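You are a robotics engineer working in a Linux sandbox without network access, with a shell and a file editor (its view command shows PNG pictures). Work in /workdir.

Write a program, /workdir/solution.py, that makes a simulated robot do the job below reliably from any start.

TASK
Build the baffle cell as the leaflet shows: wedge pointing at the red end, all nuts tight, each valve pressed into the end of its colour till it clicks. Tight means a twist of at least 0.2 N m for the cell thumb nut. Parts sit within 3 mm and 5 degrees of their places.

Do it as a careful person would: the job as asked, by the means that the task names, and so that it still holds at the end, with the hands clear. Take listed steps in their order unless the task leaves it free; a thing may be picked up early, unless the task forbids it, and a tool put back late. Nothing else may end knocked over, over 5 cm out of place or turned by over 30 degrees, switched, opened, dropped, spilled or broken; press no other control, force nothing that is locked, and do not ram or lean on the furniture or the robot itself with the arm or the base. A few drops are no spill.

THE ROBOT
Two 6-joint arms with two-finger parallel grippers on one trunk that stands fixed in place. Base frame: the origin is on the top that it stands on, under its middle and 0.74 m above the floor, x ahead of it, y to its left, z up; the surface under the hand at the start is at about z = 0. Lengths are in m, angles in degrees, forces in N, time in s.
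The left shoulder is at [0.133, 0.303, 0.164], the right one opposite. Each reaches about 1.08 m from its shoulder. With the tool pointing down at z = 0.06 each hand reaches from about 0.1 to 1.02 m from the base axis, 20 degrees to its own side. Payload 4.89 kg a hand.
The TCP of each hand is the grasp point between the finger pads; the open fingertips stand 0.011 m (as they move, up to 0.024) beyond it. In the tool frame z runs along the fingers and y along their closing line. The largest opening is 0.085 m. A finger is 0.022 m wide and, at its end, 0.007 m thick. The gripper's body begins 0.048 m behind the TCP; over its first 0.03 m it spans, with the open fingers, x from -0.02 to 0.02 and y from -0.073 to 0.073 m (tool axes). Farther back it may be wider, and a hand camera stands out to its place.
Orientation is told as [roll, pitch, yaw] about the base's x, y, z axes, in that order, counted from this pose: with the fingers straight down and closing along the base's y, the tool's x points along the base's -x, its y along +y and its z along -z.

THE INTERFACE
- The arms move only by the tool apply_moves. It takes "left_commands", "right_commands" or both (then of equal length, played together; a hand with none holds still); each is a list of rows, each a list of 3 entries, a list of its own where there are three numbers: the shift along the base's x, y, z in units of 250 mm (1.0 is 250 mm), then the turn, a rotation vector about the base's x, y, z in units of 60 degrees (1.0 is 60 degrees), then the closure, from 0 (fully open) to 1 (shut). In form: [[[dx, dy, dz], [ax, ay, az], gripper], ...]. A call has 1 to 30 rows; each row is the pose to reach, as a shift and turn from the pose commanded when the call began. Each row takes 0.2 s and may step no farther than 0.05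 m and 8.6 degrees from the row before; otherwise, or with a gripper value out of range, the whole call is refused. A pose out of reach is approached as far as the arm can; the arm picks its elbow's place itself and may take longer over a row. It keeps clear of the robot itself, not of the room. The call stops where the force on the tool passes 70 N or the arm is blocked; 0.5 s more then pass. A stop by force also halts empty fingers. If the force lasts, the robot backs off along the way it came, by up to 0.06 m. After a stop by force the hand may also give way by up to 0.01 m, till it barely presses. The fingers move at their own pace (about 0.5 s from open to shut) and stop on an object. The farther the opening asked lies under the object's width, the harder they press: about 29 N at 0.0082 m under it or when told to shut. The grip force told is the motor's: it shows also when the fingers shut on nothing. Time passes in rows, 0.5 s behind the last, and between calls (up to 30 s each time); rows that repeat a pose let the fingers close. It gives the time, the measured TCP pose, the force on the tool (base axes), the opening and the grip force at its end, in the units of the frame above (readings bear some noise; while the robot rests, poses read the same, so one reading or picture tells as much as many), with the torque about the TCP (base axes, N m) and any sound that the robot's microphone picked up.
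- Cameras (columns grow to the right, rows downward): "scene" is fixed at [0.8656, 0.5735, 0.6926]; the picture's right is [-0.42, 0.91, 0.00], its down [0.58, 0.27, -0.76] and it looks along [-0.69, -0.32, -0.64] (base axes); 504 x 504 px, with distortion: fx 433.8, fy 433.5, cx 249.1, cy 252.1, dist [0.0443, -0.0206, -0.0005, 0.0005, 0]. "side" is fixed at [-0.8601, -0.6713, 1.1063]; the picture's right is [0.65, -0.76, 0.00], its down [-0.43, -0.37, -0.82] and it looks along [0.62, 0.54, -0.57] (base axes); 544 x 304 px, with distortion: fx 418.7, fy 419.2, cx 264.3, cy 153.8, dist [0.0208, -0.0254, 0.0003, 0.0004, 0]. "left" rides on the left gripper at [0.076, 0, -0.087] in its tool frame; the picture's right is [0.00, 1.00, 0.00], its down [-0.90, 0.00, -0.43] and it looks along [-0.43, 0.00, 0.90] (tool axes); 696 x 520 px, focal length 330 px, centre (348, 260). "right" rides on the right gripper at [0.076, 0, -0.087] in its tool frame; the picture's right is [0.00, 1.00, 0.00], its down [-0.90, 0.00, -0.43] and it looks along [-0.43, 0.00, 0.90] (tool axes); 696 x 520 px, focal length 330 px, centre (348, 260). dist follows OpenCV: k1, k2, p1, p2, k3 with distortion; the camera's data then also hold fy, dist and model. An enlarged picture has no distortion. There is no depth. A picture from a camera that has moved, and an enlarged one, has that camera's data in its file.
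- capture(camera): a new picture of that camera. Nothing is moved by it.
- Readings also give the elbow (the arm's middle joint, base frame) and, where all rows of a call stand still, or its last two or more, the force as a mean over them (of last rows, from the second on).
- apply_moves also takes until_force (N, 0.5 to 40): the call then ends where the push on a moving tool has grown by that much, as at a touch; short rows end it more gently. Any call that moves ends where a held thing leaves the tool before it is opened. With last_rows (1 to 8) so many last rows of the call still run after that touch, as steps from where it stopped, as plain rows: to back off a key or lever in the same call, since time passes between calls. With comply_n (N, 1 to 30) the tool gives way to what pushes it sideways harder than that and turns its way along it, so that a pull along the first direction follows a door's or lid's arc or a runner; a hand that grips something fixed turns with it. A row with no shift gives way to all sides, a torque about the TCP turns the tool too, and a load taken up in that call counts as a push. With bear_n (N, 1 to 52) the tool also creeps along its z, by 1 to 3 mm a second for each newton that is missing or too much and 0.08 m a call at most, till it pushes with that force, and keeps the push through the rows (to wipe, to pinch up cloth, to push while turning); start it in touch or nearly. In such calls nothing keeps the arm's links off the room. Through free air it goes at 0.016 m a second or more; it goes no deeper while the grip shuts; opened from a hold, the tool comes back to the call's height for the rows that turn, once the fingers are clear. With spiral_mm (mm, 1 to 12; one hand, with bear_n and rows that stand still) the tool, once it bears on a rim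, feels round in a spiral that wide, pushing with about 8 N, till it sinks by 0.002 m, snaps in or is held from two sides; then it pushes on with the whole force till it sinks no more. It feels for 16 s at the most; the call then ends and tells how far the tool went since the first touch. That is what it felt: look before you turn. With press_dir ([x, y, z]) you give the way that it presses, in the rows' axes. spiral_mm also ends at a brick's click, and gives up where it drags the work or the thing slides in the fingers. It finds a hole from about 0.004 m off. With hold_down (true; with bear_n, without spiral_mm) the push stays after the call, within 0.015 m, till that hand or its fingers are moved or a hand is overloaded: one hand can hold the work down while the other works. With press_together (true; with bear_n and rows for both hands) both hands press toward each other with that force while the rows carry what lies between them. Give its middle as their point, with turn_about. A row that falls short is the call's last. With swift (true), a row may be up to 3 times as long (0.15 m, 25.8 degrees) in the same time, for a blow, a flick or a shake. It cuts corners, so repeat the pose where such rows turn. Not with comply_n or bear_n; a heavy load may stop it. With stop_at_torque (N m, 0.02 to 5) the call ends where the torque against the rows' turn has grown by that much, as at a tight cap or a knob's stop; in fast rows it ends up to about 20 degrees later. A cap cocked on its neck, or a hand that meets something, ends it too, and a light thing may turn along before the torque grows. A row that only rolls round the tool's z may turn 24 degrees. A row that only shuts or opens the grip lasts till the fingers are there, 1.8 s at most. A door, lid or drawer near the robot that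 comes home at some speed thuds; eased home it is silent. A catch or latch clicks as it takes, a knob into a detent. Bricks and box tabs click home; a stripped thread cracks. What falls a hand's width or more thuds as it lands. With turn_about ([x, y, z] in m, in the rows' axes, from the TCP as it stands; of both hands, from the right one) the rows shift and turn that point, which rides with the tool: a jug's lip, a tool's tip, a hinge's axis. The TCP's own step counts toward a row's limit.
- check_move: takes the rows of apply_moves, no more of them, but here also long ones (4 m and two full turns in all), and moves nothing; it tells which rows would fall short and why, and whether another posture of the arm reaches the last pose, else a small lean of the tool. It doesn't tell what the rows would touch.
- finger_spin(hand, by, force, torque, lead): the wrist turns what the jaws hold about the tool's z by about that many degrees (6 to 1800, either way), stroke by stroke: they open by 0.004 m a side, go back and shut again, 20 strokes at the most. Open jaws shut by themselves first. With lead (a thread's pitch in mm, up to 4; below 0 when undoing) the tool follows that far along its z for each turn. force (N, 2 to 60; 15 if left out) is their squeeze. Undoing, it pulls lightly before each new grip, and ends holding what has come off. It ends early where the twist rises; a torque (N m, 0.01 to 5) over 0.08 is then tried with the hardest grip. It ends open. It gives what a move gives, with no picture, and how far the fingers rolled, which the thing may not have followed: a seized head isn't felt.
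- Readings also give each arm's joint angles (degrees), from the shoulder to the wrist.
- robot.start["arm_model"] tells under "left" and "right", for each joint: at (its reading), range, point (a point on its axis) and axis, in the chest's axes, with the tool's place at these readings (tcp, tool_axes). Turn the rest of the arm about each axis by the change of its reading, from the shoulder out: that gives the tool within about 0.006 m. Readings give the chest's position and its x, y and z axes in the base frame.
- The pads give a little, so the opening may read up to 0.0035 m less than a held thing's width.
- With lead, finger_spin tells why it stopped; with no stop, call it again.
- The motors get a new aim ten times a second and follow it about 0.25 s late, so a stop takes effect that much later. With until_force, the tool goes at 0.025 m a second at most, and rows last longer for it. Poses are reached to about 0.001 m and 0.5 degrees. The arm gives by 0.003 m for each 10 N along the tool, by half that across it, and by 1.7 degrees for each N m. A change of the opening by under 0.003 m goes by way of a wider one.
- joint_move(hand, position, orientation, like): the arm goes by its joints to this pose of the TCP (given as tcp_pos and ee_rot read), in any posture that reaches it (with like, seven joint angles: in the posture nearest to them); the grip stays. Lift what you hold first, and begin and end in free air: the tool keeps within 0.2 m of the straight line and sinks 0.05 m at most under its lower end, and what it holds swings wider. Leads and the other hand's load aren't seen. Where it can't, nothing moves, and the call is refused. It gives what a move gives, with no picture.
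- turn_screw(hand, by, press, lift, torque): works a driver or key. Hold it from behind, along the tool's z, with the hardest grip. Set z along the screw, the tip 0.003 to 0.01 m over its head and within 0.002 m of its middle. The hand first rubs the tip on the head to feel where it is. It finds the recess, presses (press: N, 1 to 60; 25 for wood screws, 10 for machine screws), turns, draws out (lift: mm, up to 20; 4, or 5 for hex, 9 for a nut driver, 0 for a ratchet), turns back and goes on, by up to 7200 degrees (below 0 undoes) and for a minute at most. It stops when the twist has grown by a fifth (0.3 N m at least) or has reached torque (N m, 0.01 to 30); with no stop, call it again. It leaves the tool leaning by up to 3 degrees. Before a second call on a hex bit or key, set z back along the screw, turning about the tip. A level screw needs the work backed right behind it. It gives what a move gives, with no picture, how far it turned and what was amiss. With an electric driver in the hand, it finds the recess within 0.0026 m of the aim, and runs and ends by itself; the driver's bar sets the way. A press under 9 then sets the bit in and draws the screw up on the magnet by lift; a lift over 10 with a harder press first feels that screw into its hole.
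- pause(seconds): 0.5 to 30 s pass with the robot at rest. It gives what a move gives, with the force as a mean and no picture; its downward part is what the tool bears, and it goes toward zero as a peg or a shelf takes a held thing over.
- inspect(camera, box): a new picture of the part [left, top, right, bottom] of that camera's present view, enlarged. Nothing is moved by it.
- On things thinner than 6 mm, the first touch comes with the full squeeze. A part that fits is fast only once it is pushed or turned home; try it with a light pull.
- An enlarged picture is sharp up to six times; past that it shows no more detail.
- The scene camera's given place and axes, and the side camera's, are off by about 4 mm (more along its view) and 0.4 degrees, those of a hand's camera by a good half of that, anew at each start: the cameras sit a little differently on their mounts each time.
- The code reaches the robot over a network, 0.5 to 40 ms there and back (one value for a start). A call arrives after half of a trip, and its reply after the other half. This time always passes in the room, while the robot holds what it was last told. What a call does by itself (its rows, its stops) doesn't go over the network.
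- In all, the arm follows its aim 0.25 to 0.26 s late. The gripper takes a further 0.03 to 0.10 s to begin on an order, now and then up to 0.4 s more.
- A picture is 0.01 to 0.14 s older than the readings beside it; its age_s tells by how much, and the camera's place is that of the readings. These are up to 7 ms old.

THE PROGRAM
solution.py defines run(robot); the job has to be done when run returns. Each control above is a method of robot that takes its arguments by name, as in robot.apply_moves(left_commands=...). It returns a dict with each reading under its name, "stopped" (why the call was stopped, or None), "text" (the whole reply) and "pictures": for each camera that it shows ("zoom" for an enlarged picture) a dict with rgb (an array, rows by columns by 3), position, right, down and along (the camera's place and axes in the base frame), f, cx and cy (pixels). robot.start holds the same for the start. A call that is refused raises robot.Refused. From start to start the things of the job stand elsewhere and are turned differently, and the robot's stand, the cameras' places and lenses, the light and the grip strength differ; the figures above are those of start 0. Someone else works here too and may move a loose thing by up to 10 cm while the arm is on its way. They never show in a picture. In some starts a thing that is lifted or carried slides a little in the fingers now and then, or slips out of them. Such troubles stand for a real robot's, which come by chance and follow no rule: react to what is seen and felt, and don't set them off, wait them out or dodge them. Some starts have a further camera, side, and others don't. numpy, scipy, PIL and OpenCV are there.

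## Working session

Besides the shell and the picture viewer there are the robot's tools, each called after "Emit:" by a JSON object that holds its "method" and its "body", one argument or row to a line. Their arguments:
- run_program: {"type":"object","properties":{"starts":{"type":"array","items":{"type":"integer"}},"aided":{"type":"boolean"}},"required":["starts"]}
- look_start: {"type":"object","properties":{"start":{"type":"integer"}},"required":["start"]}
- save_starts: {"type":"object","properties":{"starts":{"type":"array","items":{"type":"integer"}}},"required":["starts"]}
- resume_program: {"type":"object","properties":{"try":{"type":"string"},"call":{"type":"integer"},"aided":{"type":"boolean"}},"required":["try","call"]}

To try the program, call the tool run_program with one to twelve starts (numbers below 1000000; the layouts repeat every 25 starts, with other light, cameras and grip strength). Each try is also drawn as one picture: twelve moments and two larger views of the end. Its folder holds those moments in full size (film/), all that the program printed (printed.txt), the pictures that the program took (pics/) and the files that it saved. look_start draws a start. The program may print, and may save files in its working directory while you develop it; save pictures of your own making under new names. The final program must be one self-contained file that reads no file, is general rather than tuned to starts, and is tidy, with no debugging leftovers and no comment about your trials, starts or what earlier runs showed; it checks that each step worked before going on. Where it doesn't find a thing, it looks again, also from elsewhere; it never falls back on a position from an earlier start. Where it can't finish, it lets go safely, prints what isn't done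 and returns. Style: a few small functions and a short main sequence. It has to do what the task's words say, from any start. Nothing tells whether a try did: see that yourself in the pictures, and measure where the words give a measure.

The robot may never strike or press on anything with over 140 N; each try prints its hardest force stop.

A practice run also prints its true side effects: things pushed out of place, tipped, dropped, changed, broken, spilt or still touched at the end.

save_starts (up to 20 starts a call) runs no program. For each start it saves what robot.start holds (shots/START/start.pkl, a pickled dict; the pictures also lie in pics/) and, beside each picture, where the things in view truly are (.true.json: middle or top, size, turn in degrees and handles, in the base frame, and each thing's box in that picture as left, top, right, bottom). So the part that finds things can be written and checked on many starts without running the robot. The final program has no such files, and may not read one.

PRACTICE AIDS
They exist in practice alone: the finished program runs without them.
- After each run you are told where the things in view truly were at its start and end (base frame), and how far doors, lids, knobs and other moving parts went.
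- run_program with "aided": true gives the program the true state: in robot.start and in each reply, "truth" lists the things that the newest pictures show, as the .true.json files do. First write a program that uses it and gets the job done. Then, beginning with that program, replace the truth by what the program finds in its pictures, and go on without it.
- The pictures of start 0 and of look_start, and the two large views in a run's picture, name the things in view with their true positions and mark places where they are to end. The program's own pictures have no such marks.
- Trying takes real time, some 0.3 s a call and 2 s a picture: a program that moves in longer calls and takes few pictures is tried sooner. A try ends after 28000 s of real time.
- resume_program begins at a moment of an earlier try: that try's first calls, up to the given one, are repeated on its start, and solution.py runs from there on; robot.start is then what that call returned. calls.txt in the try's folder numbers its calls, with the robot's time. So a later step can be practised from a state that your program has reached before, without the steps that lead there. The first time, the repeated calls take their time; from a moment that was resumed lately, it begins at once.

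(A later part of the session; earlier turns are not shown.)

```bash
cd /workdir; mkdir -p dev; cat > dev/mont.py <<'E'
import pickle, numpy as np, cv2, sys
for cam in ['scene']:
  for part in range(3):
    ims=[]
    for s in range(part*9,part*9+9):
        if s<25:
            im=pickle.load(open(f'shots/{s}/start.pkl','rb'))['pictures'][cam]['rgb']
            print(s, im.shape, list(pickle.load(open(f'shots/{s}/start.pkl','rb'))['pictures']))
            im=cv2.resize(im,(504,504))[:,:,::-1].copy()
            cv2.putText(im,str(s),(5,25),0,0.9,(0,255,255),2)
        else: im=np.zeros((504,504,3),np.uint8)
        ims.append(im)
    m=np.vstack([np.hstack(ims[i*3:i*3+3]) for i in range(3)])
    cv2.imwrite(f'dev/m_{cam}{part}.png',m)
E
python3 dev/mont.py
python3 - <<'E'
import json,glob,pickle
for s in range(25):
    th={}
    for f in glob.glob(f'/workdir/shots/{s}/pics/*.true.json'):
        for t in json.load(open(f))['things']:
            th[(t['name'],tuple(t['centre']))]=t
    st=pickle.load(open(f'/workdir/shots/{s}/start.pkl','rb'))
    print('---',s, st['left_tcp_pos'], st['right_tcp_pos'], st['chest position'], st['pictures']['scene']['position'], len(th))
    for k,t in sorted(th.items()):
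        print('   ',t['name'],t['centre'],t['yaw'],t['tilt'], t['size'] if t['tilt'] else '')
E
```

```text
0 (504, 504, 3) ['scene', 'right', 'left', 'side']
1 (504, 504, 3) ['scene', 'right', 'left', 'side']
2 (504, 504, 3) ['scene', 'right', 'left', 'side']
3 (504, 504, 3) ['scene', 'right', 'left', 'side']
4 (504, 504, 3) ['scene', 'right', 'left', 'side']
5 (504, 504, 3) ['scene', 'right', 'left', 'side']
6 (504, 504, 3) ['scene', 'right', 'left', 'side']
7 (504, 504, 3) ['scene', 'right', 'left', 'side']
8 (504, 504, 3) ['scene', 'right', 'left', 'side']
9 (504, 504, 3) ['scene', 'right', 'left', 'side']
10 (504, 504, 3) ['scene', 'right', 'left', 'side']
11 (504, 504, 3) ['scene', 'right', 'left', 'side']
12 (504, 504, 3) ['scene', 'right', 'left', 'side']
13 (504, 504, 3) ['scene', 'right', 'left', 'side']
14 (504, 504, 3) ['scene', 'right', 'left', 'side']
15 (504, 504, 3) ['scene', 'right', 'left', 'side']
16 (504, 504, 3) ['scene', 'right', 'left', 'side']
17 (504, 504, 3) ['scene', 'right', 'left', 'side']
18 (504, 504, 3) ['scene', 'right', 'left', 'side']
19 (504, 504, 3) ['scene', 'right', 'left', 'side']
20 (504, 504, 3) ['scene', 'right', 'left', 'side']
21 (504, 504, 3) ['scene', 'right', 'left', 'side']
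22 (504, 504, 3) ['scene', 'right', 'left', 'side']
23 (504, 504, 3) ['scene', 'right', 'left', 'side']
24 (504, 504, 3) ['scene', 'right', 'left', 'side']
--- 0 [0.3875, 0.465, 0.2636] [0.4736, 0.0333, 0.2667] [-0.0, 0.0001, 0.1639] [0.8656 0.5735 0.6926] 16
    baffle cell base [0.309, 0.298, 0.026] -91.0 0 
    baffle logbook [0.595, 0.68, 0.007] -86.0 0 
    black spacer strip [0.194, 0.406, 0.005] -97.0 0 
    black spacer strip [0.203, 0.574, 0.005] 11.0 0 
    blue cell valve [0.424, 0.404, 0.037] -92.0 0 
    cell thumb nut [0.182, -0.085, 0.008] 137.0 0 
    cell thumb nut [0.189, 0.165, 0.008] -82.0 0 
    cell thumb nut [0.25, 0.014, 0.008] -106.0 0 
    cell thumb nut [0.369, 0.124, 0.008] -74.0 0 
    clear cell window [0.411, 0.589, 0.015] -82.0 0 
    fitting stand [0.418, 0.374, 0.01] -92.0 0 
    green diamond baffle [0.128, 0.189, 0.005] 12.0 0 
    leaflet [0.601, 0.201, 0.133] -95.0 0 
    orange bar baffle [0.03, 0.122, 0.005] 52.0 0 
    red cell valve [0.419, 0.259, 0.029] -87.0 0 
    yellow wedge baffle [0.088, 0.097, 0.005] 162.0 0 
--- 1 [0.4095, 0.4497, 0.2707] [0.3871, 0.0329, 0.3135] [0.0001, 0.0001, 0.1639] [ 0.042  -0.2576  0.8679] 16
    baffle cell base [0.237, 0.294, 0.026] 89.0 0 
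    baffle logbook [0.595, 0.68, 0.007] -86.0 0 
    black spacer strip [0.118, 0.616, 0.005] -91.0 0 
    black spacer strip [0.251, 0.569, 0.005] -70.0 0 
    blue cell valve [0.443, 0.324, 0.013] 46.0 90 [0.021, 0.031, 0.058]
    cell thumb nut [0.168, 0.047, 0.008] 24.0 0 
    cell thumb nut [0.275, 0.094, 0.008] -107.0 0 
    cell thumb nut [0.434, 0.305, 0.008] 176.0 0 
    cell thumb nut [0.477, 0.123, 0.008] -41.0 0 
    clear cell window [0.371, 0.612, 0.015] -90.0 0 
    fitting stand [0.411, 0.394, 0.01] -120.0 0 
    green diamond baffle [0.215, 0.107, 0.005] 164.0 0 
    leaflet [0.616, 0.31, 0.133] -89.0 0 
    orange bar baffle [0.257, 0.018, 0.005] -61.0 0 
    red cell valve [0.364, 0.299, 0.029] -86.0 0 
    yellow wedge baffle [0.372, -0.057, 0.005] -162.0 0 
--- 2 [0.4172, 0.5248, 0.2785] [0.4745, 0.016, 0.2506] [0.0001, -0.0001, 0.1639] [ 0.7628 -0.2519  0.6954] 16
    baffle cell base [0.194, 0.164, 0.026] -174.0 0 
    baffle logbook [0.595, 0.58, 0.007] -86.0 0 
    black spacer strip [0.235, 0.491, 0.005] 83.0 0 
    black spacer strip [0.313, 0.502, 0.005] 88.0 0 
    blue cell valve [0.424, 0.292, 0.037] -95.0 0 
    cell thumb nut [0.251, 0.048, 0.008] -74.0 0 
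    cell thumb nut [0.288, -0.062, 0.008] 12.0 0 
    cell thumb nut [0.356, 0.063, 0.008] 61.0 0 
    cell thumb nut [0.43, -0.08, 0.008] 37.0 0 
    clear cell window [0.408, 0.483, 0.015] -81.0 0 
    fitting stand [0.417, 0.263, 0.01] -95.0 0 
    green diamond baffle [0.133, 0.017, 0.005] -159.0 0 
    leaflet [0.591, 0.148, 0.133] -92.0 0 
    orange bar baffle [0.305, -0.146, 0.005] -45.0 0 
    red cell valve [0.433, 0.115, 0.029] 53.0 0 
    yellow wedge baffle [0.373, -0.065, 0.005] 30.0 0 
--- 3 [0.5489, 0.3471, 0.3356] [0.5586, -0.0504, 0.3332] [-0.0002, -0.0, 0.1641] [ 0.4333 -0.6062  0.6989] 16
    baffle cell base [0.291, 0.094, 0.026] 103.0 0 
    baffle logbook [0.595, 0.48, 0.007] -86.0 0 
    black spacer strip [0.094, 0.233, 0.005] -71.0 0 
    black spacer strip [0.218, 0.376, 0.005] -58.0 0 
    blue cell valve [0.426, 0.131, 0.037] -93.0 0 
    cell thumb nut [0.261, -0.162, 0.008] 43.0 0 
    cell thumb nut [0.286, -0.289, 0.008] -160.0 0 
    cell thumb nut [0.399, -0.119, 0.008] 1.0 0 
    cell thumb nut [0.408, 0.0, 0.008] 74.0 0 
    clear cell window [0.4, 0.401, 0.015] -81.0 0 
    fitting stand [0.42, 0.102, 0.01] -93.0 0 
    green diamond baffle [0.125, -0.01, 0.005] 114.0 0 
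    leaflet [0.614, 0.165, 0.133] -88.0 0 
    orange bar baffle [0.156, -0.105, 0.005] -37.0 0 
    red cell valve [0.416, 0.234, 0.029] 5.0 0 
    yellow wedge baffle [0.101, -0.093, 0.005] 96.0 0 
--- 4 [0.524, 0.201, 0.3144] [0.6262, -0.2828, 0.2685] [0.0, -0.0001, 0.1641] [1.0734 0.2433 1.2467] 16
    baffle cell base [0.264, 0.031, 0.026] -98.0 0 
    baffle logbook [0.595, 0.38, 0.007] -86.0 0 
    black spacer strip [0.059, 0.197, 0.005] -117.0 0 
    black spacer strip [0.27, 0.309, 0.005] 95.0 0 
    blue cell valve [0.444, 0.174, 0.029] 84.0 0 
    cell thumb nut [0.237, -0.4, 0.008] 86.0 0 
    cell thumb nut [0.347, -0.232, 0.008] -92.0 0 
    cell thumb nut [0.418, -0.126, 0.008] 73.0 0 
    cell thumb nut [0.506, -0.331, 0.008] 0.0 0 
    clear cell window [0.392, 0.341, 0.015] 98.0 0 
    fitting stand [0.425, 0.07, 0.01] -90.0 0 
    green diamond baffle [0.143, -0.184, 0.005] -99.0 0 
    leaflet [0.616, -0.027, 0.133] -89.0 0 
    orange bar baffle [0.261, -0.247, 0.005] -18.0 0 
    red cell valve [0.468, -0.046, 0.029] -180.0 0 
    yellow wedge baffle [0.207, -0.317, 0.005] -104.0 0 
--- 5 [0.4973, 0.5135, 0.3418] [0.4651, 0.0941, 0.3101] [0.0002, 0.0001, 0.1639] [1.0445 0.6122 1.0632] 16
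    baffle cell base [0.289, 0.315, 0.026] -86.0 0 
    baffle logbook [0.595, 0.68, 0.007] -86.0 0 
    black spacer strip [0.14, 0.562, 0.005] 98.0 0 
    black spacer strip [0.267, 0.664, 0.005] -42.0 0 
    blue cell valve [0.388, 0.354, 0.029] -131.0 0 
    cell thumb nut [0.215, 0.124, 0.008] -107.0 0 
    cell thumb nut [0.301, 0.034, 0.008] -107.0 0 
    cell thumb nut [0.304, -0.072, 0.008] -175.0 0 
    cell thumb nut [0.362, 0.044, 0.008] -135.0 0 
    clear cell window [0.42, 0.594, 0.015] -86.0 0 
    fitting stand [0.418, 0.35, 0.01] -90.0 0 
    green diamond baffle [0.247, 0.047, 0.005] 61.0 0 
    leaflet [0.602, 0.294, 0.133] -87.0 0 
    orange bar baffle [0.127, 0.099, 0.005] 154.0 0 
    red cell valve [0.417, 0.248, 0.029] 46.0 0 
    yellow wedge baffle [0.232, -0.087, 0.005] 30.0 0 
--- 6 [0.5711, 0.5206, 0.3062] [0.5595, -0.0418, 0.275] [0.0001, 0.0, 0.164] [0.8889 0.4729 0.836 ] 16
    baffle cell base [0.301, 0.103, 0.026] -91.0 0 
    baffle logbook [0.595, 0.48, 0.007] -86.0 0 
    black spacer strip [0.099, 0.227, 0.005] 110.0 0 
    black spacer strip [0.282, 0.365, 0.005] -103.0 0 
    blue cell valve [0.376, 0.179, 0.011] 165.0 73 [0.021, 0.031, 0.058]
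    cell thumb nut [0.225, -0.076, 0.008] -172.0 0 
    cell thumb nut [0.293, -0.096, 0.008] 26.0 0 
    cell thumb nut [0.39, -0.103, 0.008] 40.0 0 
    cell thumb nut [0.47, -0.102, 0.008] -86.0 0 
    clear cell window [0.415, 0.37, 0.015] -88.0 0 
    fitting stand [0.413, 0.16, 0.01] -90.0 0 
    green diamond baffle [0.204, -0.013, 0.005] -169.0 0 
    leaflet [0.605, 0.079, 0.133] -89.0 0 
    orange bar baffle [0.275, -0.161, 0.005] -43.0 0 
    red cell valve [0.462, -0.012, 0.029] 26.0 0 
    yellow wedge baffle [0.317, -0.26, 0.005] -108.0 0 
--- 7 [0.6207, 0.4584, 0.2631] [0.5548, -0.0841, 0.245] [0.0, 0.0001, 0.164] [0.9385 0.4259 0.7704] 16
    baffle cell base [0.305, 0.118, 0.026] -89.0 0 
    baffle logbook [0.595, 0.48, 0.007] -86.0 0 
    black spacer strip [0.136, 0.19, 0.005] -64.0 0 
    black spacer strip [0.278, 0.38, 0.005] -104.0 0 
    blue cell valve [0.413, 0.241, 0.029] -135.0 0 
    cell thumb nut [0.297, -0.116, 0.008] -68.0 0 
    cell thumb nut [0.3, -0.233, 0.008] -112.0 0 
    cell thumb nut [0.375, -0.098, 0.008] -79.0 0 
    cell thumb nut [0.457, 0.027, 0.008] 91.0 0 
    clear cell window [0.413, 0.4, 0.015] -86.0 0 
    fitting stand [0.419, 0.144, 0.01] -64.0 0 
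    green diamond baffle [0.29, -0.06, 0.005] -16.0 0 
    leaflet [0.615, 0.091, 0.133] -91.0 0 
    orange bar baffle [0.169, -0.102, 0.005] 146.0 0 
    red cell valve [0.389, 0.082, 0.01] -31.0 87 [0.021, 0.031, 0.058]
    yellow wedge baffle [0.114, -0.059, 0.005] 11.0 0 
--- 8 [0.4196, 0.5044, 0.3238] [0.474, 0.0265, 0.2843] [0.0002, -0.0, 0.164] [0.8298 0.5463 0.7627] 16
    baffle cell base [0.316, 0.292, 0.026] -92.0 0 
    baffle logbook [0.595, 0.68, 0.007] -86.0 0 
    black spacer strip [0.175, 0.415, 0.005] 95.0 0 
    black spacer strip [0.187, 0.623, 0.005] 30.0 0 
    blue cell valve [0.485, 0.394, 0.029] -2.0 0 
    cell thumb nut [0.311, 0.046, 0.008] -126.0 0 
    cell thumb nut [0.331, -0.065, 0.008] -101.0 0 
    cell thumb nut [0.404, 0.062, 0.008] -78.0 0 
    cell thumb nut [0.438, 0.002, 0.008] -36.0 0 
    clear cell window [0.398, 0.559, 0.015] -79.0 0 
    fitting stand [0.425, 0.37, 0.01] -90.0 0 
    green diamond baffle [0.193, 0.113, 0.005] -85.0 0 
    leaflet [0.61, 0.315, 0.133] -90.0 0 
    orange bar baffle [0.129, 0.168, 0.005] -129.0 0 
    red cell valve [0.411, 0.267, 0.029] 162.0 0 
    yellow wedge baffle [0.088, -0.01, 0.005] 124.0 0 
--- 9 [0.5248, 0.1983, 0.305] [0.5759, -0.1514, 0.3466] [-0.0001, 0.0001, 0.164] [-0.0115  0.7408  0.7476] 16
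    baffle cell base [0.216, 0.049, 0.026] -8.0 0 
    baffle logbook [0.595, 0.48, 0.007] -86.0 0 
    black spacer strip [0.182, 0.253, 0.005] 94.0 0 
    black spacer strip [0.255, 0.411, 0.005] -90.0 0 
    blue cell valve [0.352, 0.15, 0.029] 67.0 0 
    cell thumb nut [0.178, -0.055, 0.008] 165.0 0 
    cell thumb nut [0.318, -0.292, 0.008] 4.0 0 
    cell thumb nut [0.335, -0.171, 0.008] -101.0 0 
    cell thumb nut [0.469, -0.159, 0.008] 180.0 0 
    clear cell window [0.333, 0.321, 0.015] -86.0 0 
    fitting stand [0.425, 0.17, 0.01] -90.0 0 
    green diamond baffle [0.267, -0.124, 0.005] -105.0 0 
    leaflet [0.612, 0.094, 0.133] -90.0 0 
    orange bar baffle [0.234, -0.18, 0.005] 139.0 0 
    red cell valve [0.416, -0.011, 0.029] 167.0 0 
    yellow wedge baffle [0.107, -0.206, 0.005] 68.0 0 
--- 10 [0.561, 0.3594, 0.2687] [0.4677, -0.0815, 0.346] [0.0001, -0.0, 0.164] [ 0.7975 -0.2235  0.7741] 16
    baffle cell base [0.303, 0.025, 0.026] -176.0 0 
    baffle logbook [0.595, 0.48, 0.007] -86.0 0 
    black spacer strip [0.227, 0.21, 0.005] -173.0 0 
    black spacer strip [0.245, 0.361, 0.005] -105.0 0 
    blue cell valve [0.437, 0.183, 0.029] -17.0 0 
    cell thumb nut [0.213, -0.142, 0.008] -90.0 0 
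    cell thumb nut [0.217, -0.209, 0.008] -147.0 0 
    cell thumb nut [0.298, -0.071, 0.008] 46.0 0 
    cell thumb nut [0.427, -0.183, 0.008] 115.0 0 
    clear cell window [0.391, 0.387, 0.015] -100.0 0 
    fitting stand [0.373, 0.158, 0.01] -89.0 0 
    green diamond baffle [0.097, -0.077, 0.005] -163.0 0 
    leaflet [0.616, -0.001, 0.133] -90.0 0 
    orange bar baffle [0.038, -0.149, 0.005] -98.0 0 
    red cell valve [0.378, 0.128, 0.037] -89.0 0 
    yellow wedge baffle [0.116, -0.243, 0.005] 34.0 0 
--- 11 [0.6088, 0.1515, 0.2828] [0.4966, -0.3903, 0.3536] [-0.0, 0.0, 0.164] [ 0.2433 -0.7919  0.6674] 16
    baffle cell base [0.19, -0.043, 0.026] -131.0 0 
    baffle logbook [0.595, 0.38, 0.007] -86.0 0 
    black spacer strip [0.182, 0.231, 0.005] 148.0 0 
    black spacer strip [0.3, 0.275, 0.005] -90.0 0 
    blue cell valve [0.419, -0.016, 0.037] -107.0 0 
    cell thumb nut [0.297, -0.279, 0.008] 4.0 0 
    cell thumb nut [0.348, -0.246, 0.008] 178.0 0 
    cell thumb nut [0.369, -0.308, 0.008] -10.0 0 
    cell thumb nut [0.414, -0.193, 0.008] -70.0 0 
    clear cell window [0.385, 0.312, 0.015] -84.0 0 
    fitting stand [0.406, -0.043, 0.01] -107.0 0 
    green diamond baffle [0.132, -0.256, 0.005] -170.0 0 
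    leaflet [0.618, 0.023, 0.133] -92.0 0 
    orange bar baffle [0.261, -0.329, 0.005] -96.0 0 
    red cell valve [0.382, 0.09, 0.029] 163.0 0 
    yellow wedge baffle [0.359, -0.374, 0.005] -179.0 0 
--- 12 [0.5869, 0.3613, 0.3292] [0.5379, -0.1592, 0.3272] [-0.0, -0.0001, 0.164] [-0.0206 -0.6734  0.6973] 16
    baffle cell base [0.242, 0.057, 0.026] -52.0 0 
    baffle logbook [0.595, 0.43, 0.007] -86.0 0 
    black spacer strip [0.116, 0.297, 0.005] -166.0 0 
    black spacer strip [0.279, 0.323, 0.005] -77.0 0 
    blue cell valve [0.483, 0.175, 0.029] -95.0 0 
    cell thumb nut [0.307, -0.183, 0.008] 145.0 0 
    cell thumb nut [0.371, -0.2, 0.008] 129.0 0 
    cell thumb nut [0.38, -0.127, 0.008] 172.0 0 
    cell thumb nut [0.427, -0.299, 0.008] 66.0 0 
    clear cell window [0.405, 0.375, 0.015] -93.0 0 
    fitting stand [0.425, 0.12, 0.01] -90.0 0 
    green diamond baffle [0.245, -0.124, 0.005] -58.0 0 
    leaflet [0.615, 0.032, 0.133] -90.0 0 
    orange bar baffle [0.172, -0.179, 0.005] 20.0 0 
    red cell valve [0.403, 0.201, 0.029] -76.0 0 
    yellow wedge baffle [0.309, -0.361, 0.005] -73.0 0 
--- 13 [0.5323, 0.1768, 0.32] [0.4806, -0.2889, 0.3236] [0.0, 0.0001, 0.1639] [0.002  0.7544 0.6481] 16
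    baffle cell base [0.213, -0.022, 0.026] -171.0 0 
    baffle logbook [0.595, 0.38, 0.007] -86.0 0 
    black spacer strip [0.113, 0.148, 0.005] -1.0 0 
    black spacer strip [0.416, 0.257, 0.005] -102.0 0 
    blue cell valve [0.457, 0.095, 0.037] -102.0 0 
    cell thumb nut [0.353, -0.404, 0.008] -120.0 0 
    cell thumb nut [0.382, -0.272, 0.008] -81.0 0 
    cell thumb nut [0.415, -0.151, 0.008] 134.0 0 
    cell thumb nut [0.422, -0.339, 0.008] -29.0 0 
    clear cell window [0.26, 0.313, 0.015] 70.0 0 
    fitting stand [0.446, 0.067, 0.01] -102.0 0 
    green diamond baffle [0.314, -0.233, 0.005] -102.0 0 
    leaflet [0.603, 0.02, 0.133] -91.0 0 
    orange bar baffle [0.328, -0.132, 0.005] 173.0 0 
    red cell valve [0.47, 0.026, 0.029] 55.0 0 
    yellow wedge baffle [0.21, -0.303, 0.005] 10.0 0 
--- 14 [0.5472, 0.3908, 0.3081] [0.5609, -0.0222, 0.3366] [0.0001, 0.0001, 0.1638] [ 1.2179 -0.8518  1.084 ] 16
    baffle cell base [0.273, 0.107, 0.026] -91.0 0 
    baffle logbook [0.595, 0.48, 0.007] -86.0 0 
    black spacer strip [0.142, 0.26, 0.005] -96.0 0 
    black spacer strip [0.262, 0.459, 0.005] 106.0 0 
    blue cell valve [0.43, 0.2, 0.037] -90.0 0 
    cell thumb nut [0.278, -0.121, 0.008] -118.0 0 
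    cell thumb nut [0.313, -0.251, 0.008] 169.0 0 
    cell thumb nut [0.413, -0.114, 0.008] -102.0 0 
    cell thumb nut [0.426, -0.025, 0.008] -133.0 0 
    clear cell window [0.401, 0.374, 0.015] -90.0 0 
    fitting stand [0.425, 0.17, 0.01] -90.0 0 
    green diamond baffle [0.096, 0.083, 0.005] -59.0 0 
    leaflet [0.583, 0.079, 0.133] -85.0 0 
    orange bar baffle [0.212, -0.131, 0.005] 161.0 0 
    red cell valve [0.363, 0.119, 0.029] -174.0 0 
    yellow wedge baffle [0.341, -0.073, 0.005] 48.0 0 
--- 15 [0.4093, 0.4404, 0.2446] [0.4747, -0.0081, 0.2951] [-0.0002, -0.0001, 0.164] [1.2475 0.7759 1.3458] 16
    baffle cell base [0.307, 0.121, 0.026] -90.0 0 
    baffle logbook [0.595, 0.48, 0.007] -86.0 0 
    black spacer strip [0.135, 0.207, 0.005] 135.0 0 
    black spacer strip [0.282, 0.451, 0.005] 127.0 0 
    blue cell valve [0.427, 0.182, 0.029] 115.0 0 
    cell thumb nut [0.332, -0.073, 0.008] -143.0 0 
    cell thumb nut [0.349, -0.234, 0.008] -144.0 0 
    cell thumb nut [0.419, -0.142, 0.008] -97.0 0 
    cell thumb nut [0.469, -0.061, 0.008] -115.0 0 
    clear cell window [0.418, 0.455, 0.015] -88.0 0 
    fitting stand [0.404, 0.137, 0.01] -83.0 0 
    green diamond baffle [0.155, 0.07, 0.005] -63.0 0 
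    leaflet [0.609, 0.077, 0.133] -91.0 0 
    orange bar baffle [0.249, -0.099, 0.005] -84.0 0 
    red cell valve [0.461, 0.023, 0.029] 28.0 0 
    yellow wedge baffle [0.166, -0.054, 0.005] -33.0 0 
--- 16 [0.6375, 0.4975, 0.309] [0.5494, -0.1131, 0.2683] [-0.0001, 0.0, 0.1641] [0.8386 0.5096 0.9066] 16
    baffle cell base [0.329, 0.107, 0.026] -90.0 0 
    baffle logbook [0.595, 0.48, 0.007] -86.0 0 
    black spacer strip [0.119, 0.172, 0.005] 53.0 0 
    black spacer strip [0.238, 0.394, 0.005] -57.0 0 
    blue cell valve [0.466, 0.152, 0.029] -86.0 0 
    cell thumb nut [0.38, -0.077, 0.008] -105.0 0 
    cell thumb nut [0.44, 0.006, 0.008] -155.0 0 
    cell thumb nut [0.449, -0.182, 0.008] -1.0 0 
    cell thumb nut [0.449, -0.044, 0.008] 170.0 0 
    clear cell window [0.419, 0.401, 0.015] -94.0 0 
    fitting stand [0.425, 0.17, 0.01] -90.0 0 
    green diamond baffle [0.216, -0.073, 0.005] -160.0 0 
    leaflet [0.606, 0.087, 0.133] -89.0 0 
    orange bar baffle [0.143, -0.188, 0.005] 146.0 0 
    red cell valve [0.434, 0.078, 0.029] -4.0 0 
    yellow wedge baffle [0.343, -0.294, 0.005] 140.0 0 
--- 17 [0.5535, 0.3584, 0.2516] [0.6114, -0.26, 0.3019] [0.0001, 0.0001, 0.1642] [1.2611 0.2364 0.9984] 16
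    baffle cell base [0.289, 0.086, 0.026] -95.0 0 
    baffle logbook [0.595, 0.43, 0.007] -86.0 0 
    black spacer strip [0.157, 0.124, 0.005] 84.0 0 
    black spacer strip [0.198, 0.34, 0.005] 115.0 0 
    blue cell valve [0.472, 0.126, 0.029] -173.0 0 
    cell thumb nut [0.288, -0.101, 0.008] -79.0 0 
    cell thumb nut [0.351, -0.314, 0.008] -174.0 0 
    cell thumb nut [0.371, -0.149, 0.008] 156.0 0 
    cell thumb nut [0.418, -0.081, 0.008] 91.0 0 
    clear cell window [0.392, 0.379, 0.015] -88.0 0 
    fitting stand [0.425, 0.12, 0.01] -90.0 0 
    green diamond baffle [0.152, -0.135, 0.005] 78.0 0 
    leaflet [0.61, 0.037, 0.133] -90.0 0 
    orange bar baffle [0.215, -0.194, 0.005] 101.0 0 
    red cell valve [0.439, -0.008, 0.029] 34.0 0 
    yellow wedge baffle [0.21, -0.305, 0.005] 75.0 0 
--- 18 [0.6102, 0.4182, 0.3168] [0.5573, -0.0662, 0.317] [-0.0, 0.0, 0.164] [ 0.4334 -0.6746  0.7468] 16
    baffle cell base [0.305, 0.1, 0.026] -90.0 0 
    baffle logbook [0.595, 0.48, 0.007] -86.0 0 
    black spacer strip [0.055, 0.252, 0.005] -80.0 0 
    black spacer strip [0.276, 0.359, 0.005] 64.0 0 
    blue cell valve [0.478, 0.162, 0.029] 107.0 0 
    cell thumb nut [0.228, -0.134, 0.008] 25.0 0 
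    cell thumb nut [0.316, -0.097, 0.008] -175.0 0 
    cell thumb nut [0.411, -0.113, 0.008] -30.0 0 
    cell thumb nut [0.486, -0.172, 0.008] 123.0 0 
    clear cell window [0.418, 0.341, 0.015] -87.0 0 
    fitting stand [0.425, 0.17, 0.01] -90.0 0 
    green diamond baffle [0.176, -0.083, 0.005] 102.0 0 
    leaflet [0.614, 0.113, 0.133] -92.0 0 
    orange bar baffle [0.159, -0.183, 0.005] -58.0 0 
    red cell valve [0.411, 0.01, 0.029] 128.0 0 
    yellow wedge baffle [0.307, -0.284, 0.005] -94.0 0 
--- 19 [0.4154, 0.5099, 0.3094] [0.47, 0.0656, 0.2787] [-0.0001, -0.0001, 0.164] [1.207  0.6084 0.9509] 16
    baffle cell base [0.3, 0.321, 0.026] -90.0 0 
    baffle logbook [0.595, 0.68, 0.007] -86.0 0 
    black spacer strip [0.153, 0.565, 0.005] -58.0 0 
    black spacer strip [0.172, 0.256, 0.005] 85.0 0 
    blue cell valve [0.392, 0.395, 0.029] -165.0 0 
    cell thumb nut [0.357, 0.078, 0.008] -58.0 0 
    cell thumb nut [0.361, 0.136, 0.008] -47.0 0 
    cell thumb nut [0.399, 0.021, 0.008] -149.0 0 
    cell thumb nut [0.456, 0.055, 0.008] 44.0 0 
    clear cell window [0.338, 0.595, 0.015] 62.0 0 
    fitting stand [0.425, 0.37, 0.01] -90.0 0 
    green diamond baffle [0.25, 0.072, 0.005] 88.0 0 
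    leaflet [0.62, 0.323, 0.133] -89.0 0 
    orange bar baffle [0.289, -0.003, 0.005] 58.0 0 
    red cell valve [0.46, 0.258, 0.029] 56.0 0 
    yellow wedge baffle [0.229, 0.016, 0.005] 137.0 0 
--- 20 [0.338, 0.5125, 0.3005] [0.3829, 0.0656, 0.2805] [-0.0001, -0.0, 0.164] [0.7975 0.1187 0.8039] 16
    baffle cell base [0.267, 0.345, 0.026] 94.0 0 
    baffle logbook [0.595, 0.68, 0.007] -86.0 0 
    black spacer strip [0.125, 0.578, 0.005] 82.0 0 
    black spacer strip [0.241, 0.623, 0.005] 79.0 0 
    blue cell valve [0.36, 0.419, 0.029] -85.0 0 
    cell thumb nut [0.248, 0.144, 0.008] -93.0 0 
    cell thumb nut [0.313, 0.015, 0.008] 38.0 0 
    cell thumb nut [0.316, 0.154, 0.008] -39.0 0 
    cell thumb nut [0.332, 0.09, 0.008] -46.0 0 
    clear cell window [0.419, 0.608, 0.015] -93.0 0 
    fitting stand [0.425, 0.37, 0.01] -90.0 0 
    green diamond baffle [0.104, 0.237, 0.005] -84.0 0 
    leaflet [0.615, 0.368, 0.133] -90.0 0 
    orange bar baffle [0.25, 0.085, 0.005] -106.0 0 
    red cell valve [0.411, 0.219, 0.029] 126.0 0 
    yellow wedge baffle [0.114, 0.142, 0.005] 169.0 0 
--- 21 [0.4703, 0.4449, 0.2557] [0.474, 0.023, 0.251] [-0.0002, -0.0001, 0.164] [ 0.0757 -0.5429  0.638 ] 16
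    baffle cell base [0.294, 0.133, 0.026] -94.0 0 
    baffle logbook [0.595, 0.53, 0.007] -86.0 0 
    black spacer strip [0.123, 0.113, 0.005] -101.0 0 
    black spacer strip [0.342, 0.356, 0.005] 6.0 0 
    blue cell valve [0.489, 0.254, 0.029] 42.0 0 
    cell thumb nut [0.292, -0.116, 0.008] 85.0 0 
    cell thumb nut [0.339, -0.062, 0.008] -167.0 0 
    cell thumb nut [0.404, 0.105, 0.008] 101.0 0 
    cell thumb nut [0.493, -0.081, 0.008] 78.0 0 
    clear cell window [0.388, 0.505, 0.015] 66.0 0 
    fitting stand [0.425, 0.22, 0.01] -90.0 0 
    green diamond baffle [0.195, 0.08, 0.005] -21.0 0 
    leaflet [0.624, 0.143, 0.133] -90.0 0 
    orange bar baffle [0.184, -0.033, 0.005] -37.0 0 
    red cell valve [0.479, 0.118, 0.029] 12.0 0 
    yellow wedge baffle [0.212, -0.1, 0.005] -92.0 0 
--- 22 [0.5448, 0.3238, 0.2669] [0.5451, -0.1325, 0.3184] [-0.0, -0.0001, 0.1639] [0.9224 0.2143 0.7527] 16
    baffle cell base [0.354, -0.007, 0.026] -179.0 0 
    baffle logbook [0.595, 0.48, 0.007] -86.0 0 
    black spacer strip [0.191, 0.162, 0.005] -84.0 0 
    black spacer strip [0.21, 0.374, 0.005] -67.0 0 
    blue cell valve [0.362, 0.117, 0.029] -98.0 0 
    cell thumb nut [0.145, -0.097, 0.008] 82.0 0 
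    cell thumb nut [0.235, -0.21, 0.008] -167.0 0 
    cell thumb nut [0.325, -0.208, 0.008] -90.0 0 
    cell thumb nut [0.397, -0.147, 0.008] -180.0 0 
    clear cell window [0.423, 0.394, 0.015] -88.0 0 
    fitting stand [0.383, 0.143, 0.01] -64.0 0 
    green diamond baffle [0.09, -0.009, 0.005] 126.0 0 
    leaflet [0.612, 0.076, 0.133] -91.0 0 
    orange bar baffle [0.204, -0.154, 0.005] 47.0 0 
    red cell valve [0.361, 0.248, 0.029] 36.0 0 
    yellow wedge baffle [0.108, -0.252, 0.005] 142.0 0 
--- 23 [0.4812, 0.4623, 0.3444] [0.4745, -0.0159, 0.3513] [0.0001, 0.0, 0.164] [ 0.0761 -0.6675  0.6547] 16
    baffle cell base [0.29, 0.102, 0.026] -70.0 0 
    baffle logbook [0.595, 0.48, 0.007] -86.0 0 
    black spacer strip [0.173, 0.411, 0.005] 77.0 0 
    black spacer strip [0.265, 0.422, 0.005] -92.0 0 
    blue cell valve [0.474, 0.181, 0.029] 34.0 0 
    cell thumb nut [0.244, -0.101, 0.008] -84.0 0 
    cell thumb nut [0.256, -0.194, 0.008] 117.0 0 
    cell thumb nut [0.324, -0.118, 0.008] -135.0 0 
    cell thumb nut [0.385, -0.245, 0.008] 108.0 0 
    clear cell window [0.407, 0.382, 0.015] -93.0 0 
    fitting stand [0.425, 0.17, 0.01] -90.0 0 
    green diamond baffle [0.085, -0.061, 0.005] 11.0 0 
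    leaflet [0.618, 0.135, 0.133] -89.0 0 
    orange bar baffle [0.15, -0.026, 0.005] -173.0 0 
    red cell valve [0.445, -0.024, 0.029] 77.0 0 
    yellow wedge baffle [0.248, -0.283, 0.005] 99.0 0 
--- 24 [0.4798, 0.4227, 0.3183] [0.5582, -0.0561, 0.2505] [-0.0, 0.0001, 0.164] [1.1509 0.8216 0.7915] 16
    baffle cell base [0.302, 0.1, 0.026] -101.0 0 
    baffle logbook [0.595, 0.48, 0.007] -86.0 0 
    black spacer strip [0.128, 0.173, 0.005] -69.0 0 
    black spacer strip [0.203, 0.413, 0.005] -96.0 0 
    blue cell valve [0.374, 0.282, 0.029] 149.0 0 
    cell thumb nut [0.212, -0.205, 0.008] 91.0 0 
    cell thumb nut [0.312, -0.155, 0.008] -93.0 0 
    cell thumb nut [0.316, -0.104, 0.008] -64.0 0 
    cell thumb nut [0.383, -0.168, 0.008] -71.0 0 
    clear cell window [0.367, 0.429, 0.015] -124.0 0 
    fitting stand [0.425, 0.17, 0.01] -90.0 0 
    green diamond baffle [0.176, -0.001, 0.005] -85.0 0 
    leaflet [0.611, 0.1, 0.133] -90.0 0 
    orange bar baffle [0.264, -0.192, 0.005] -179.0 0 
    red cell valve [0.437, 0.019, 0.029] -56.0 0 
    yellow wedge baffle [0.088, -0.163, 0.005] -76.0 0 
```

View /workdir/dev/m_scene0.png

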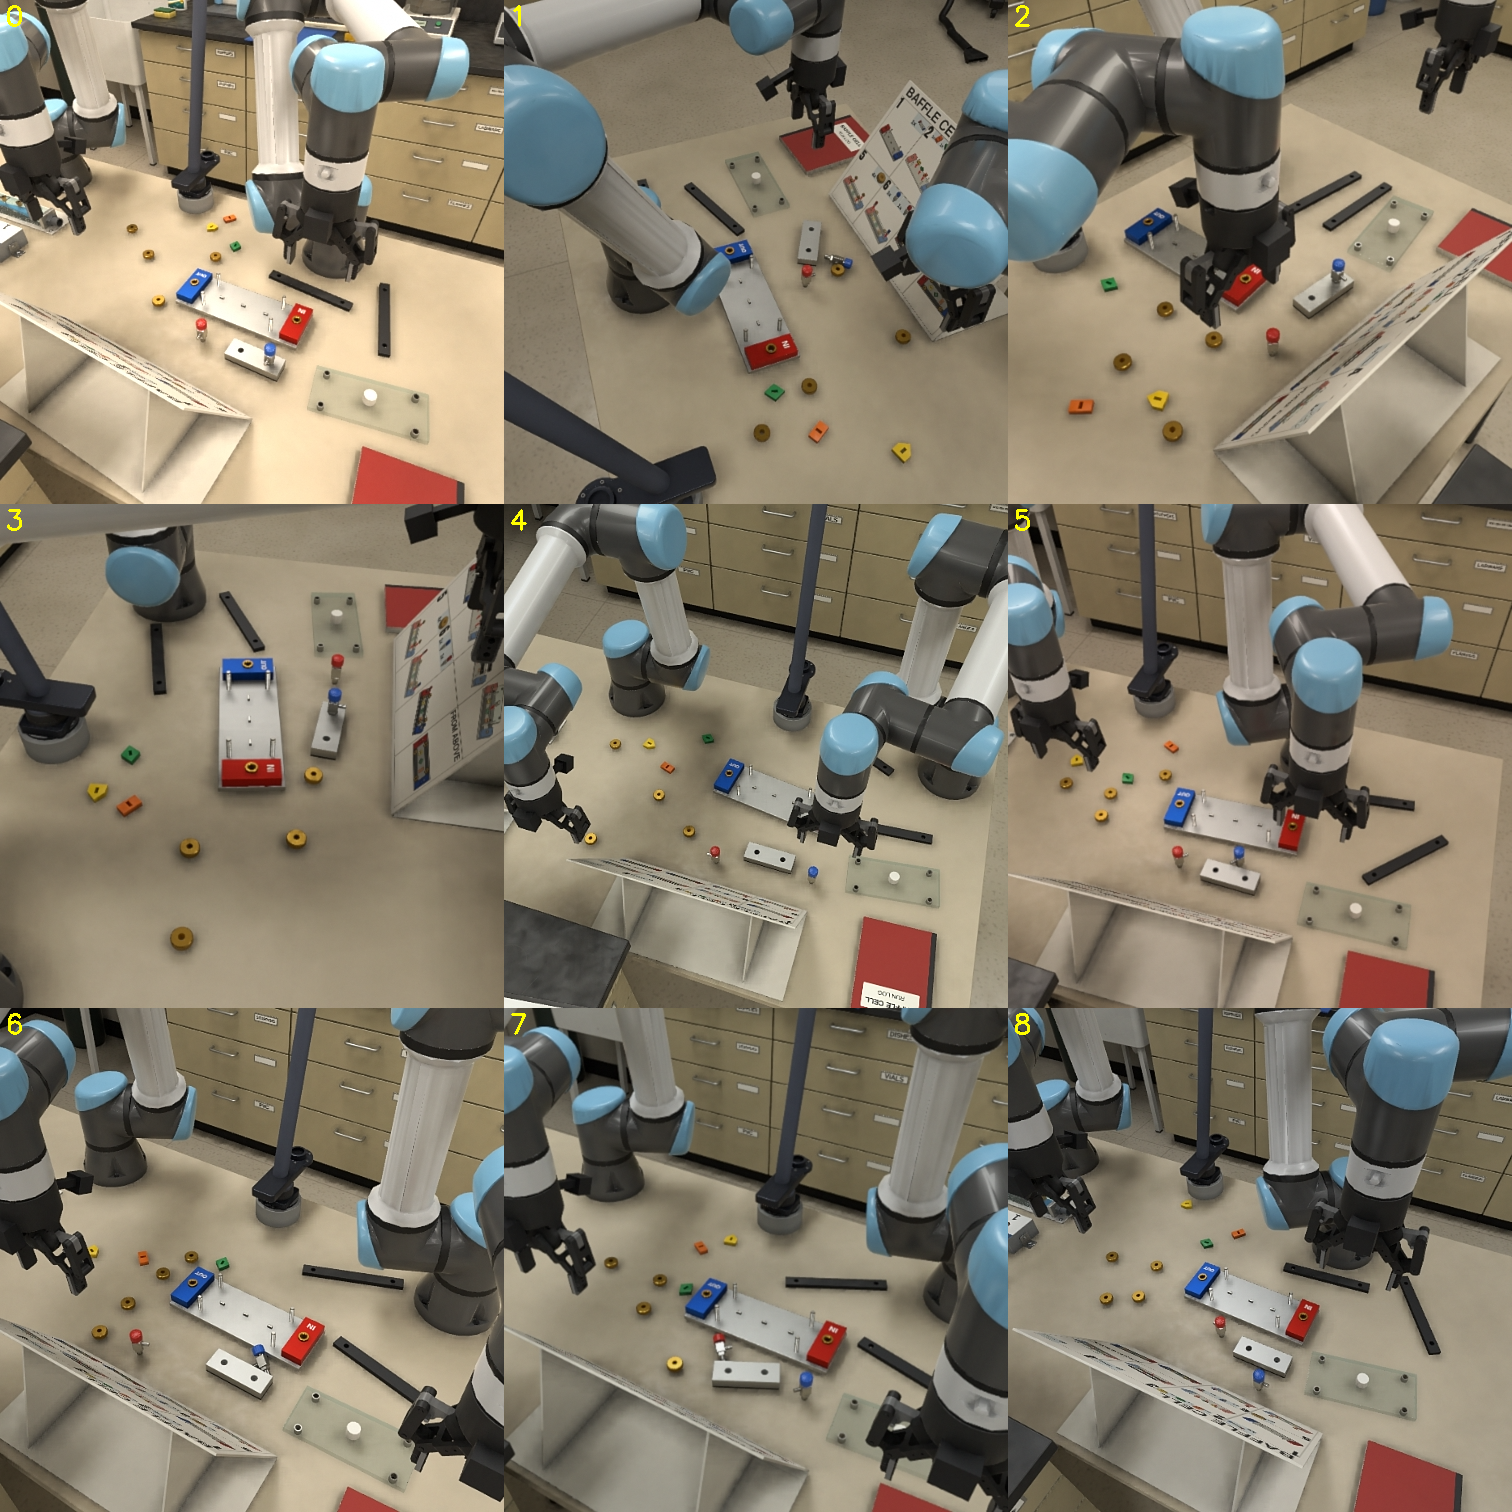

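```bash
cd /workdir; cat > solution.py <<'E'
import numpy as np, cv2
from scipy.spatial.transform import Rotation as Rot

def pose(r, hand):
    return np.array(r[hand+'_tcp_pos']), Rot.from_euler('xyz', r[hand+'_ee_rot'], degrees=True)

def go(robot, r, hand, p, rpy, g=0.0):
    p0, R0 = pose(r, hand)
    R1 = Rot.from_euler('xyz', rpy, degrees=True)
    d = np.array(p)-p0
    rv = (R1*R0.inv()).as_rotvec(degrees=True)
    n = int(max(np.linalg.norm(d)/0.04, np.linalg.norm(rv)/7, 1))+1
    rows = [[list(d*(i+1)/n/0.25), list(rv*(i+1)/n/60), g] for i in range(n)]
    r = robot.apply_moves(**{hand+'_commands': rows})
    print(r['text'], list(r.get('pictures',{})))
    return r

def run(robot):
    r = robot.start
    r = go(robot, r, 'left', [0.40,0.55,0.33],[0,0,0])
    r = go(robot, r, 'right', [0.36,0.2,0.27],[0,-35,0])
    c = robot.capture(camera='right'); print(c['text'], c.keys())
    for box in ([100,0,600,375],[150,30,350,180],[350,30,550,180],[150,150,350,300],[350,150,550,300]):
        z = robot.inspect(camera='right', box=box)
        print(z['text'], {a:(b if a!='rgb' else b.shape) for a,b in z['pictures']['zoom'].items()})
E
```

```text
(no output)
```

Emit:
{"method": "run_program", "body": {
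  "starts": [0],
  "aided": true
}}

```text
start 0: the program ran to its end; ended at 3 s after 8 calls; force stops 0; side effects: none; picture: runs/003_start0/film.png
truly, at the start (base frame, m): baffle cell base middle [0.309, 0.298, 0.026], turned -91.0 degrees; yellow wedge baffle middle [0.088, 0.097, 0.005], turned 162.0 degrees; green diamond baffle middle [0.128, 0.189, 0.005], turned 12.0 degrees; orange bar baffle middle [0.03, 0.122, 0.005], turned 52.0 degrees; black spacer strip middle [0.194, 0.406, 0.005], turned -97.0 degrees; black spacer strip middle [0.203, 0.574, 0.005], turned 11.0 degrees; clear cell window middle [0.411, 0.589, 0.015], turned -82.0 degrees; cell thumb nut middle [0.189, 0.165, 0.008], turned -82.0 degrees; cell thumb nut middle [0.369, 0.124, 0.008], turned -74.0 degrees; cell thumb nut middle [0.182, -0.085, 0.008], turned 137.0 degrees; cell thumb nut middle [0.25, 0.014, 0.008], turned -106.0 degrees; red cell valve middle [0.419, 0.259, 0.029], turned -87.0 degrees; blue cell valve middle [0.424, 0.404, 0.037], turned -92.0 degrees; fitting stand middle [0.418, 0.374, 0.01], turned -92.0 degrees; leaflet middle [0.601, 0.201, 0.133], turned -95.0 degrees; baffle logbook middle [0.595, 0.68, 0.007], turned -86.0 degrees
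truly, at the end (base frame, m): baffle cell base middle [0.309, 0.298, 0.026], turned -91.0 degrees; yellow wedge baffle middle [0.088, 0.097, 0.005], turned 162.0 degrees; green diamond baffle middle [0.128, 0.189, 0.005], turned 12.0 degrees; orange bar baffle middle [0.03, 0.122, 0.005], turned 52.0 degrees; black spacer strip middle [0.194, 0.406, 0.005], turned -97.0 degrees; black spacer strip middle [0.203, 0.574, 0.005], turned 11.0 degrees; clear cell window middle [0.411, 0.589, 0.015], turned -82.0 degrees; cell thumb nut middle [0.189, 0.165, 0.008], turned -82.0 degrees; cell thumb nut middle [0.369, 0.124, 0.008], turned -74.0 degrees; cell thumb nut middle [0.182, -0.085, 0.008], turned 137.0 degrees; cell thumb nut middle [0.25, 0.014, 0.008], turned -106.0 degrees; red cell valve middle [0.419, 0.259, 0.029], turned -87.0 degrees; blue cell valve middle [0.424, 0.404, 0.037], turned -92.0 degrees; leaflet middle [0.601, 0.201, 0.133], turned -95.0 degrees; fitting stand middle [0.418, 0.374, 0.01], turned -92.0 degrees; baffle logbook middle [0.595, 0.68, 0.007], turned -86.0 degrees

chest position: [-0.0, 0.0001, 0.1639]
chest axes: [[1.0, 0.0, 0.0], [0.0, 1.0, 0.0], [0.0, 0.0, 1.0]] []
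time: 2.9
left_tcp_pos: [0.4008, 0.5499, 0.3306]
left_ee_rot: [0.0, 0.0, 0.0]
left_ft_force: [0.2, 0.1, 0.9]
left_ft_torque: [0.0, -0.02, 0.02]
left_grip_width: 0.0851
left_grasp_force: 0.0
left_joint angles: [-42.4, -21.0, 0.0, 109.3, 88.3, 90.0, -42.4]
left_elbow: [-0.0482, 0.3115, 0.5614]
right_tcp_pos: [0.3605, 0.2, 0.2696]
right_ee_rot: [-0.1, -34.9, -0.1]
right_ft_force: [0.3, -0.4, -0.4]
right_ft_torque: [0.05, 0.03, -0.02]
right_grip_width: 0.085
right_grasp_force: 0.1
right_joint angles: [63.3, 21.9, 0.0, 85.9, 125.1, 120.8, 58.6]
right_elbow: [0.123, -0.275, 0.5592]
right joints allow a turn about the tool's z of: [110.0, -230.0]
chest position: [-0.0, 0.0001, 0.1639]
chest axes: [[1.0, 0.0, 0.0], [0.0, 1.0, 0.0], [0.0, 0.0, 1.0]] []
taken dict_keys(['stopped', 'text', 'taken', 'truth', 'pictures'])
1.39 times; it has an f, cx and cy of its own {'position': array([0.2488, 0.1992, 0.2979]), 'right': array([ 1.9e-03,  1.0e+00, -8.0e-04]), 'down': array([ 4.937e-01, -2.000e-04,  8.696e-01]), 'along': array([ 0.8696, -0.0021, -0.4937]), 'f': 457.8, 'cx': 345.2, 'cy': 360.5, 'age_s': 0.035, 'rgb': (520, 696, 3)}
3.47 times; it has an f, cx and cy of its own {'position': array([0.2486, 0.1991, 0.2979]), 'right': array([ 2.2e-03,  1.0e+00, -6.0e-04]), 'down': array([ 4.931e-01, -5.000e-04,  8.700e-01]), 'along': array([ 0.87  , -0.0022, -0.4931]), 'f': 1144.5, 'cx': 687.7, 'cy': 797.3, 'age_s': 0.022, 'rgb': (520, 696, 3)}
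3.47 times; it has an f, cx and cy of its own {'position': array([0.2486, 0.1991, 0.2979]), 'right': array([ 2.2e-03,  1.0e+00, -5.0e-04]), 'down': array([ 4.928e-01, -6.000e-04,  8.702e-01]), 'along': array([ 0.8701, -0.0021, -0.4928]), 'f': 1144.5, 'cx': -5.6, 'cy': 797.3, 'age_s': 0.032, 'rgb': (520, 696, 3)}
3.47 times; it has an f, cx and cy of its own {'position': array([0.2484, 0.1991, 0.2979]), 'right': array([ 2.2e-03,  1.0e+00, -3.0e-04]), 'down': array([ 4.925e-01, -8.000e-04,  8.703e-01]), 'along': array([ 0.8703, -0.002 , -0.4925]), 'f': 1144.5, 'cx': 687.7, 'cy': 381.3, 'age_s': 0.018, 'rgb': (520, 696, 3)}
3.47 times; it has an f, cx and cy of its own {'position': array([0.2483, 0.199 , 0.2979]), 'right': array([ 1.9e-03,  1.0e+00, -4.0e-04]), 'down': array([ 4.922e-01, -7.000e-04,  8.705e-01]), 'along': array([ 0.8705, -0.0019, -0.4922]), 'f': 1144.5, 'cx': -5.6, 'cy': 381.3, 'age_s': 0.038, 'rgb': (520, 696, 3)}
```

```bash
cd /workdir; ls -R runs/003_start0; cat runs/003_start0/calls.txt; head -30 runs/003_start0/printed.txt
```

```text
runs/003_start0:
calls.txt
film
film.png
pics
printed.txt
solution.py

runs/003_start0/film:
00_0s.png
01_0s.png
02_0s.png
03_0s.png
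04_0s.png
05_0s.png
06_3s.png
07_3s.png
08_3s.png
09_3s.png
10_3s.png
11_3s.png

runs/003_start0/pics:
000_left.json
000_left.png
000_right.json
000_right.png
000_scene.json
000_scene.png
000_side.json
000_side.png
003_right.json
003_right.png
004_zoom.json
004_zoom.png
005_zoom.json
005_zoom.png
006_zoom.json
006_zoom.png
007_zoom.json
007_zoom.png
008_zoom.json
008_zoom.png
1 1.2 s apply_moves
2 2.9 s apply_moves
3 2.9 s capture
4 2.9 s inspect
5 2.9 s inspect
6 2.9 s inspect
7 2.9 s inspect
8 3.0 s inspect
time: 1.2
left_tcp_pos: [0.4009, 0.5503, 0.3309]
left_ee_rot: [-0.1, 0.0, 0.0]
left_ft_force: [-0.2, 0.4, -0.3]
left_ft_torque: [0.0, -0.02, -0.01]
left_grip_width: 0.0851
left_grasp_force: 0.1
left_joint angles: [-42.6, -21.0, 0.0, 109.2, 88.1, 89.9, -42.6]
left_elbow: [-0.0482, 0.3115, 0.5614]
right_tcp_pos: [0.4736, 0.0334, 0.2667]
right_ee_rot: [0.0, -0.1, 0.0]
right_ft_force: [-0.2, -0.3, -0.3]
right_ft_torque: [0.02, 0.0, 0.01]
right_grip_width: 0.085
right_grasp_force: 0.0
right_joint angles: [35.0, 15.3, 0.0, 84.3, 99.7, 90.0, 35.0]
right_elbow: [0.1487, -0.3536, 0.574]
left joints allow a turn about the tool's z of: [130.0, -210.0]
chest position: [-0.0, 0.0001, 0.1639]
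chest axes: [[1.0, 0.0, 0.0], [0.0, 1.0, 0.0], [0.0, 0.0, 1.0]] []
time: 2.9
left_tcp_pos: [0.4008, 0.5499, 0.3306]
left_ee_rot: [0.0, 0.0, 0.0]
left_ft_force: [0.2, 0.1, 0.9]
left_ft_torque: [0.0, -0.02, 0.02]
left_grip_width: 0.0851
left_grasp_force: 0.0
left_joint angles: [-42.4, -21.0, 0.0, 109.3, 88.3, 90.0, -42.4]
left_elbow: [-0.0482, 0.3115, 0.5614]
right_tcp_pos: [0.3605, 0.2, 0.2696]
```

View /workdir/runs/003_start0/pics/004_zoom.png

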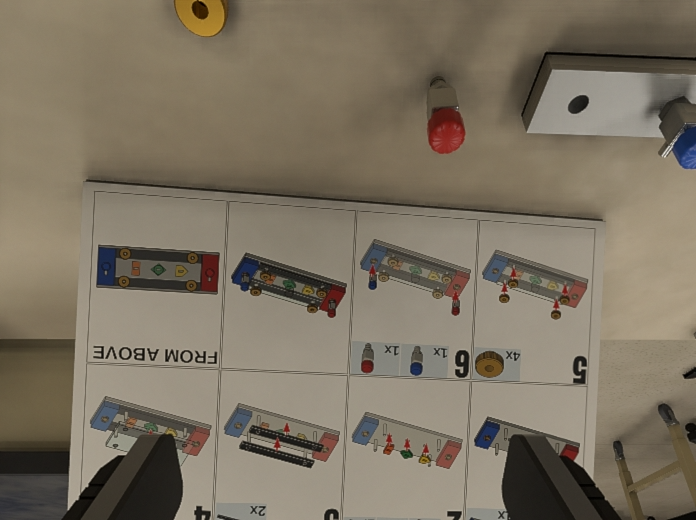

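```bash
cd /workdir; python3 -c "
import cv2,numpy as np
i=[cv2.imread(f'runs/003_start0/pics/00{k}_zoom.png') for k in (5,6,7,8)]
m=np.vstack([np.hstack(i[:2]),np.hstack(i[2:])])
cv2.imwrite('dev/a.png',m[::-1,::-1])"
```

```text
(no output)
```

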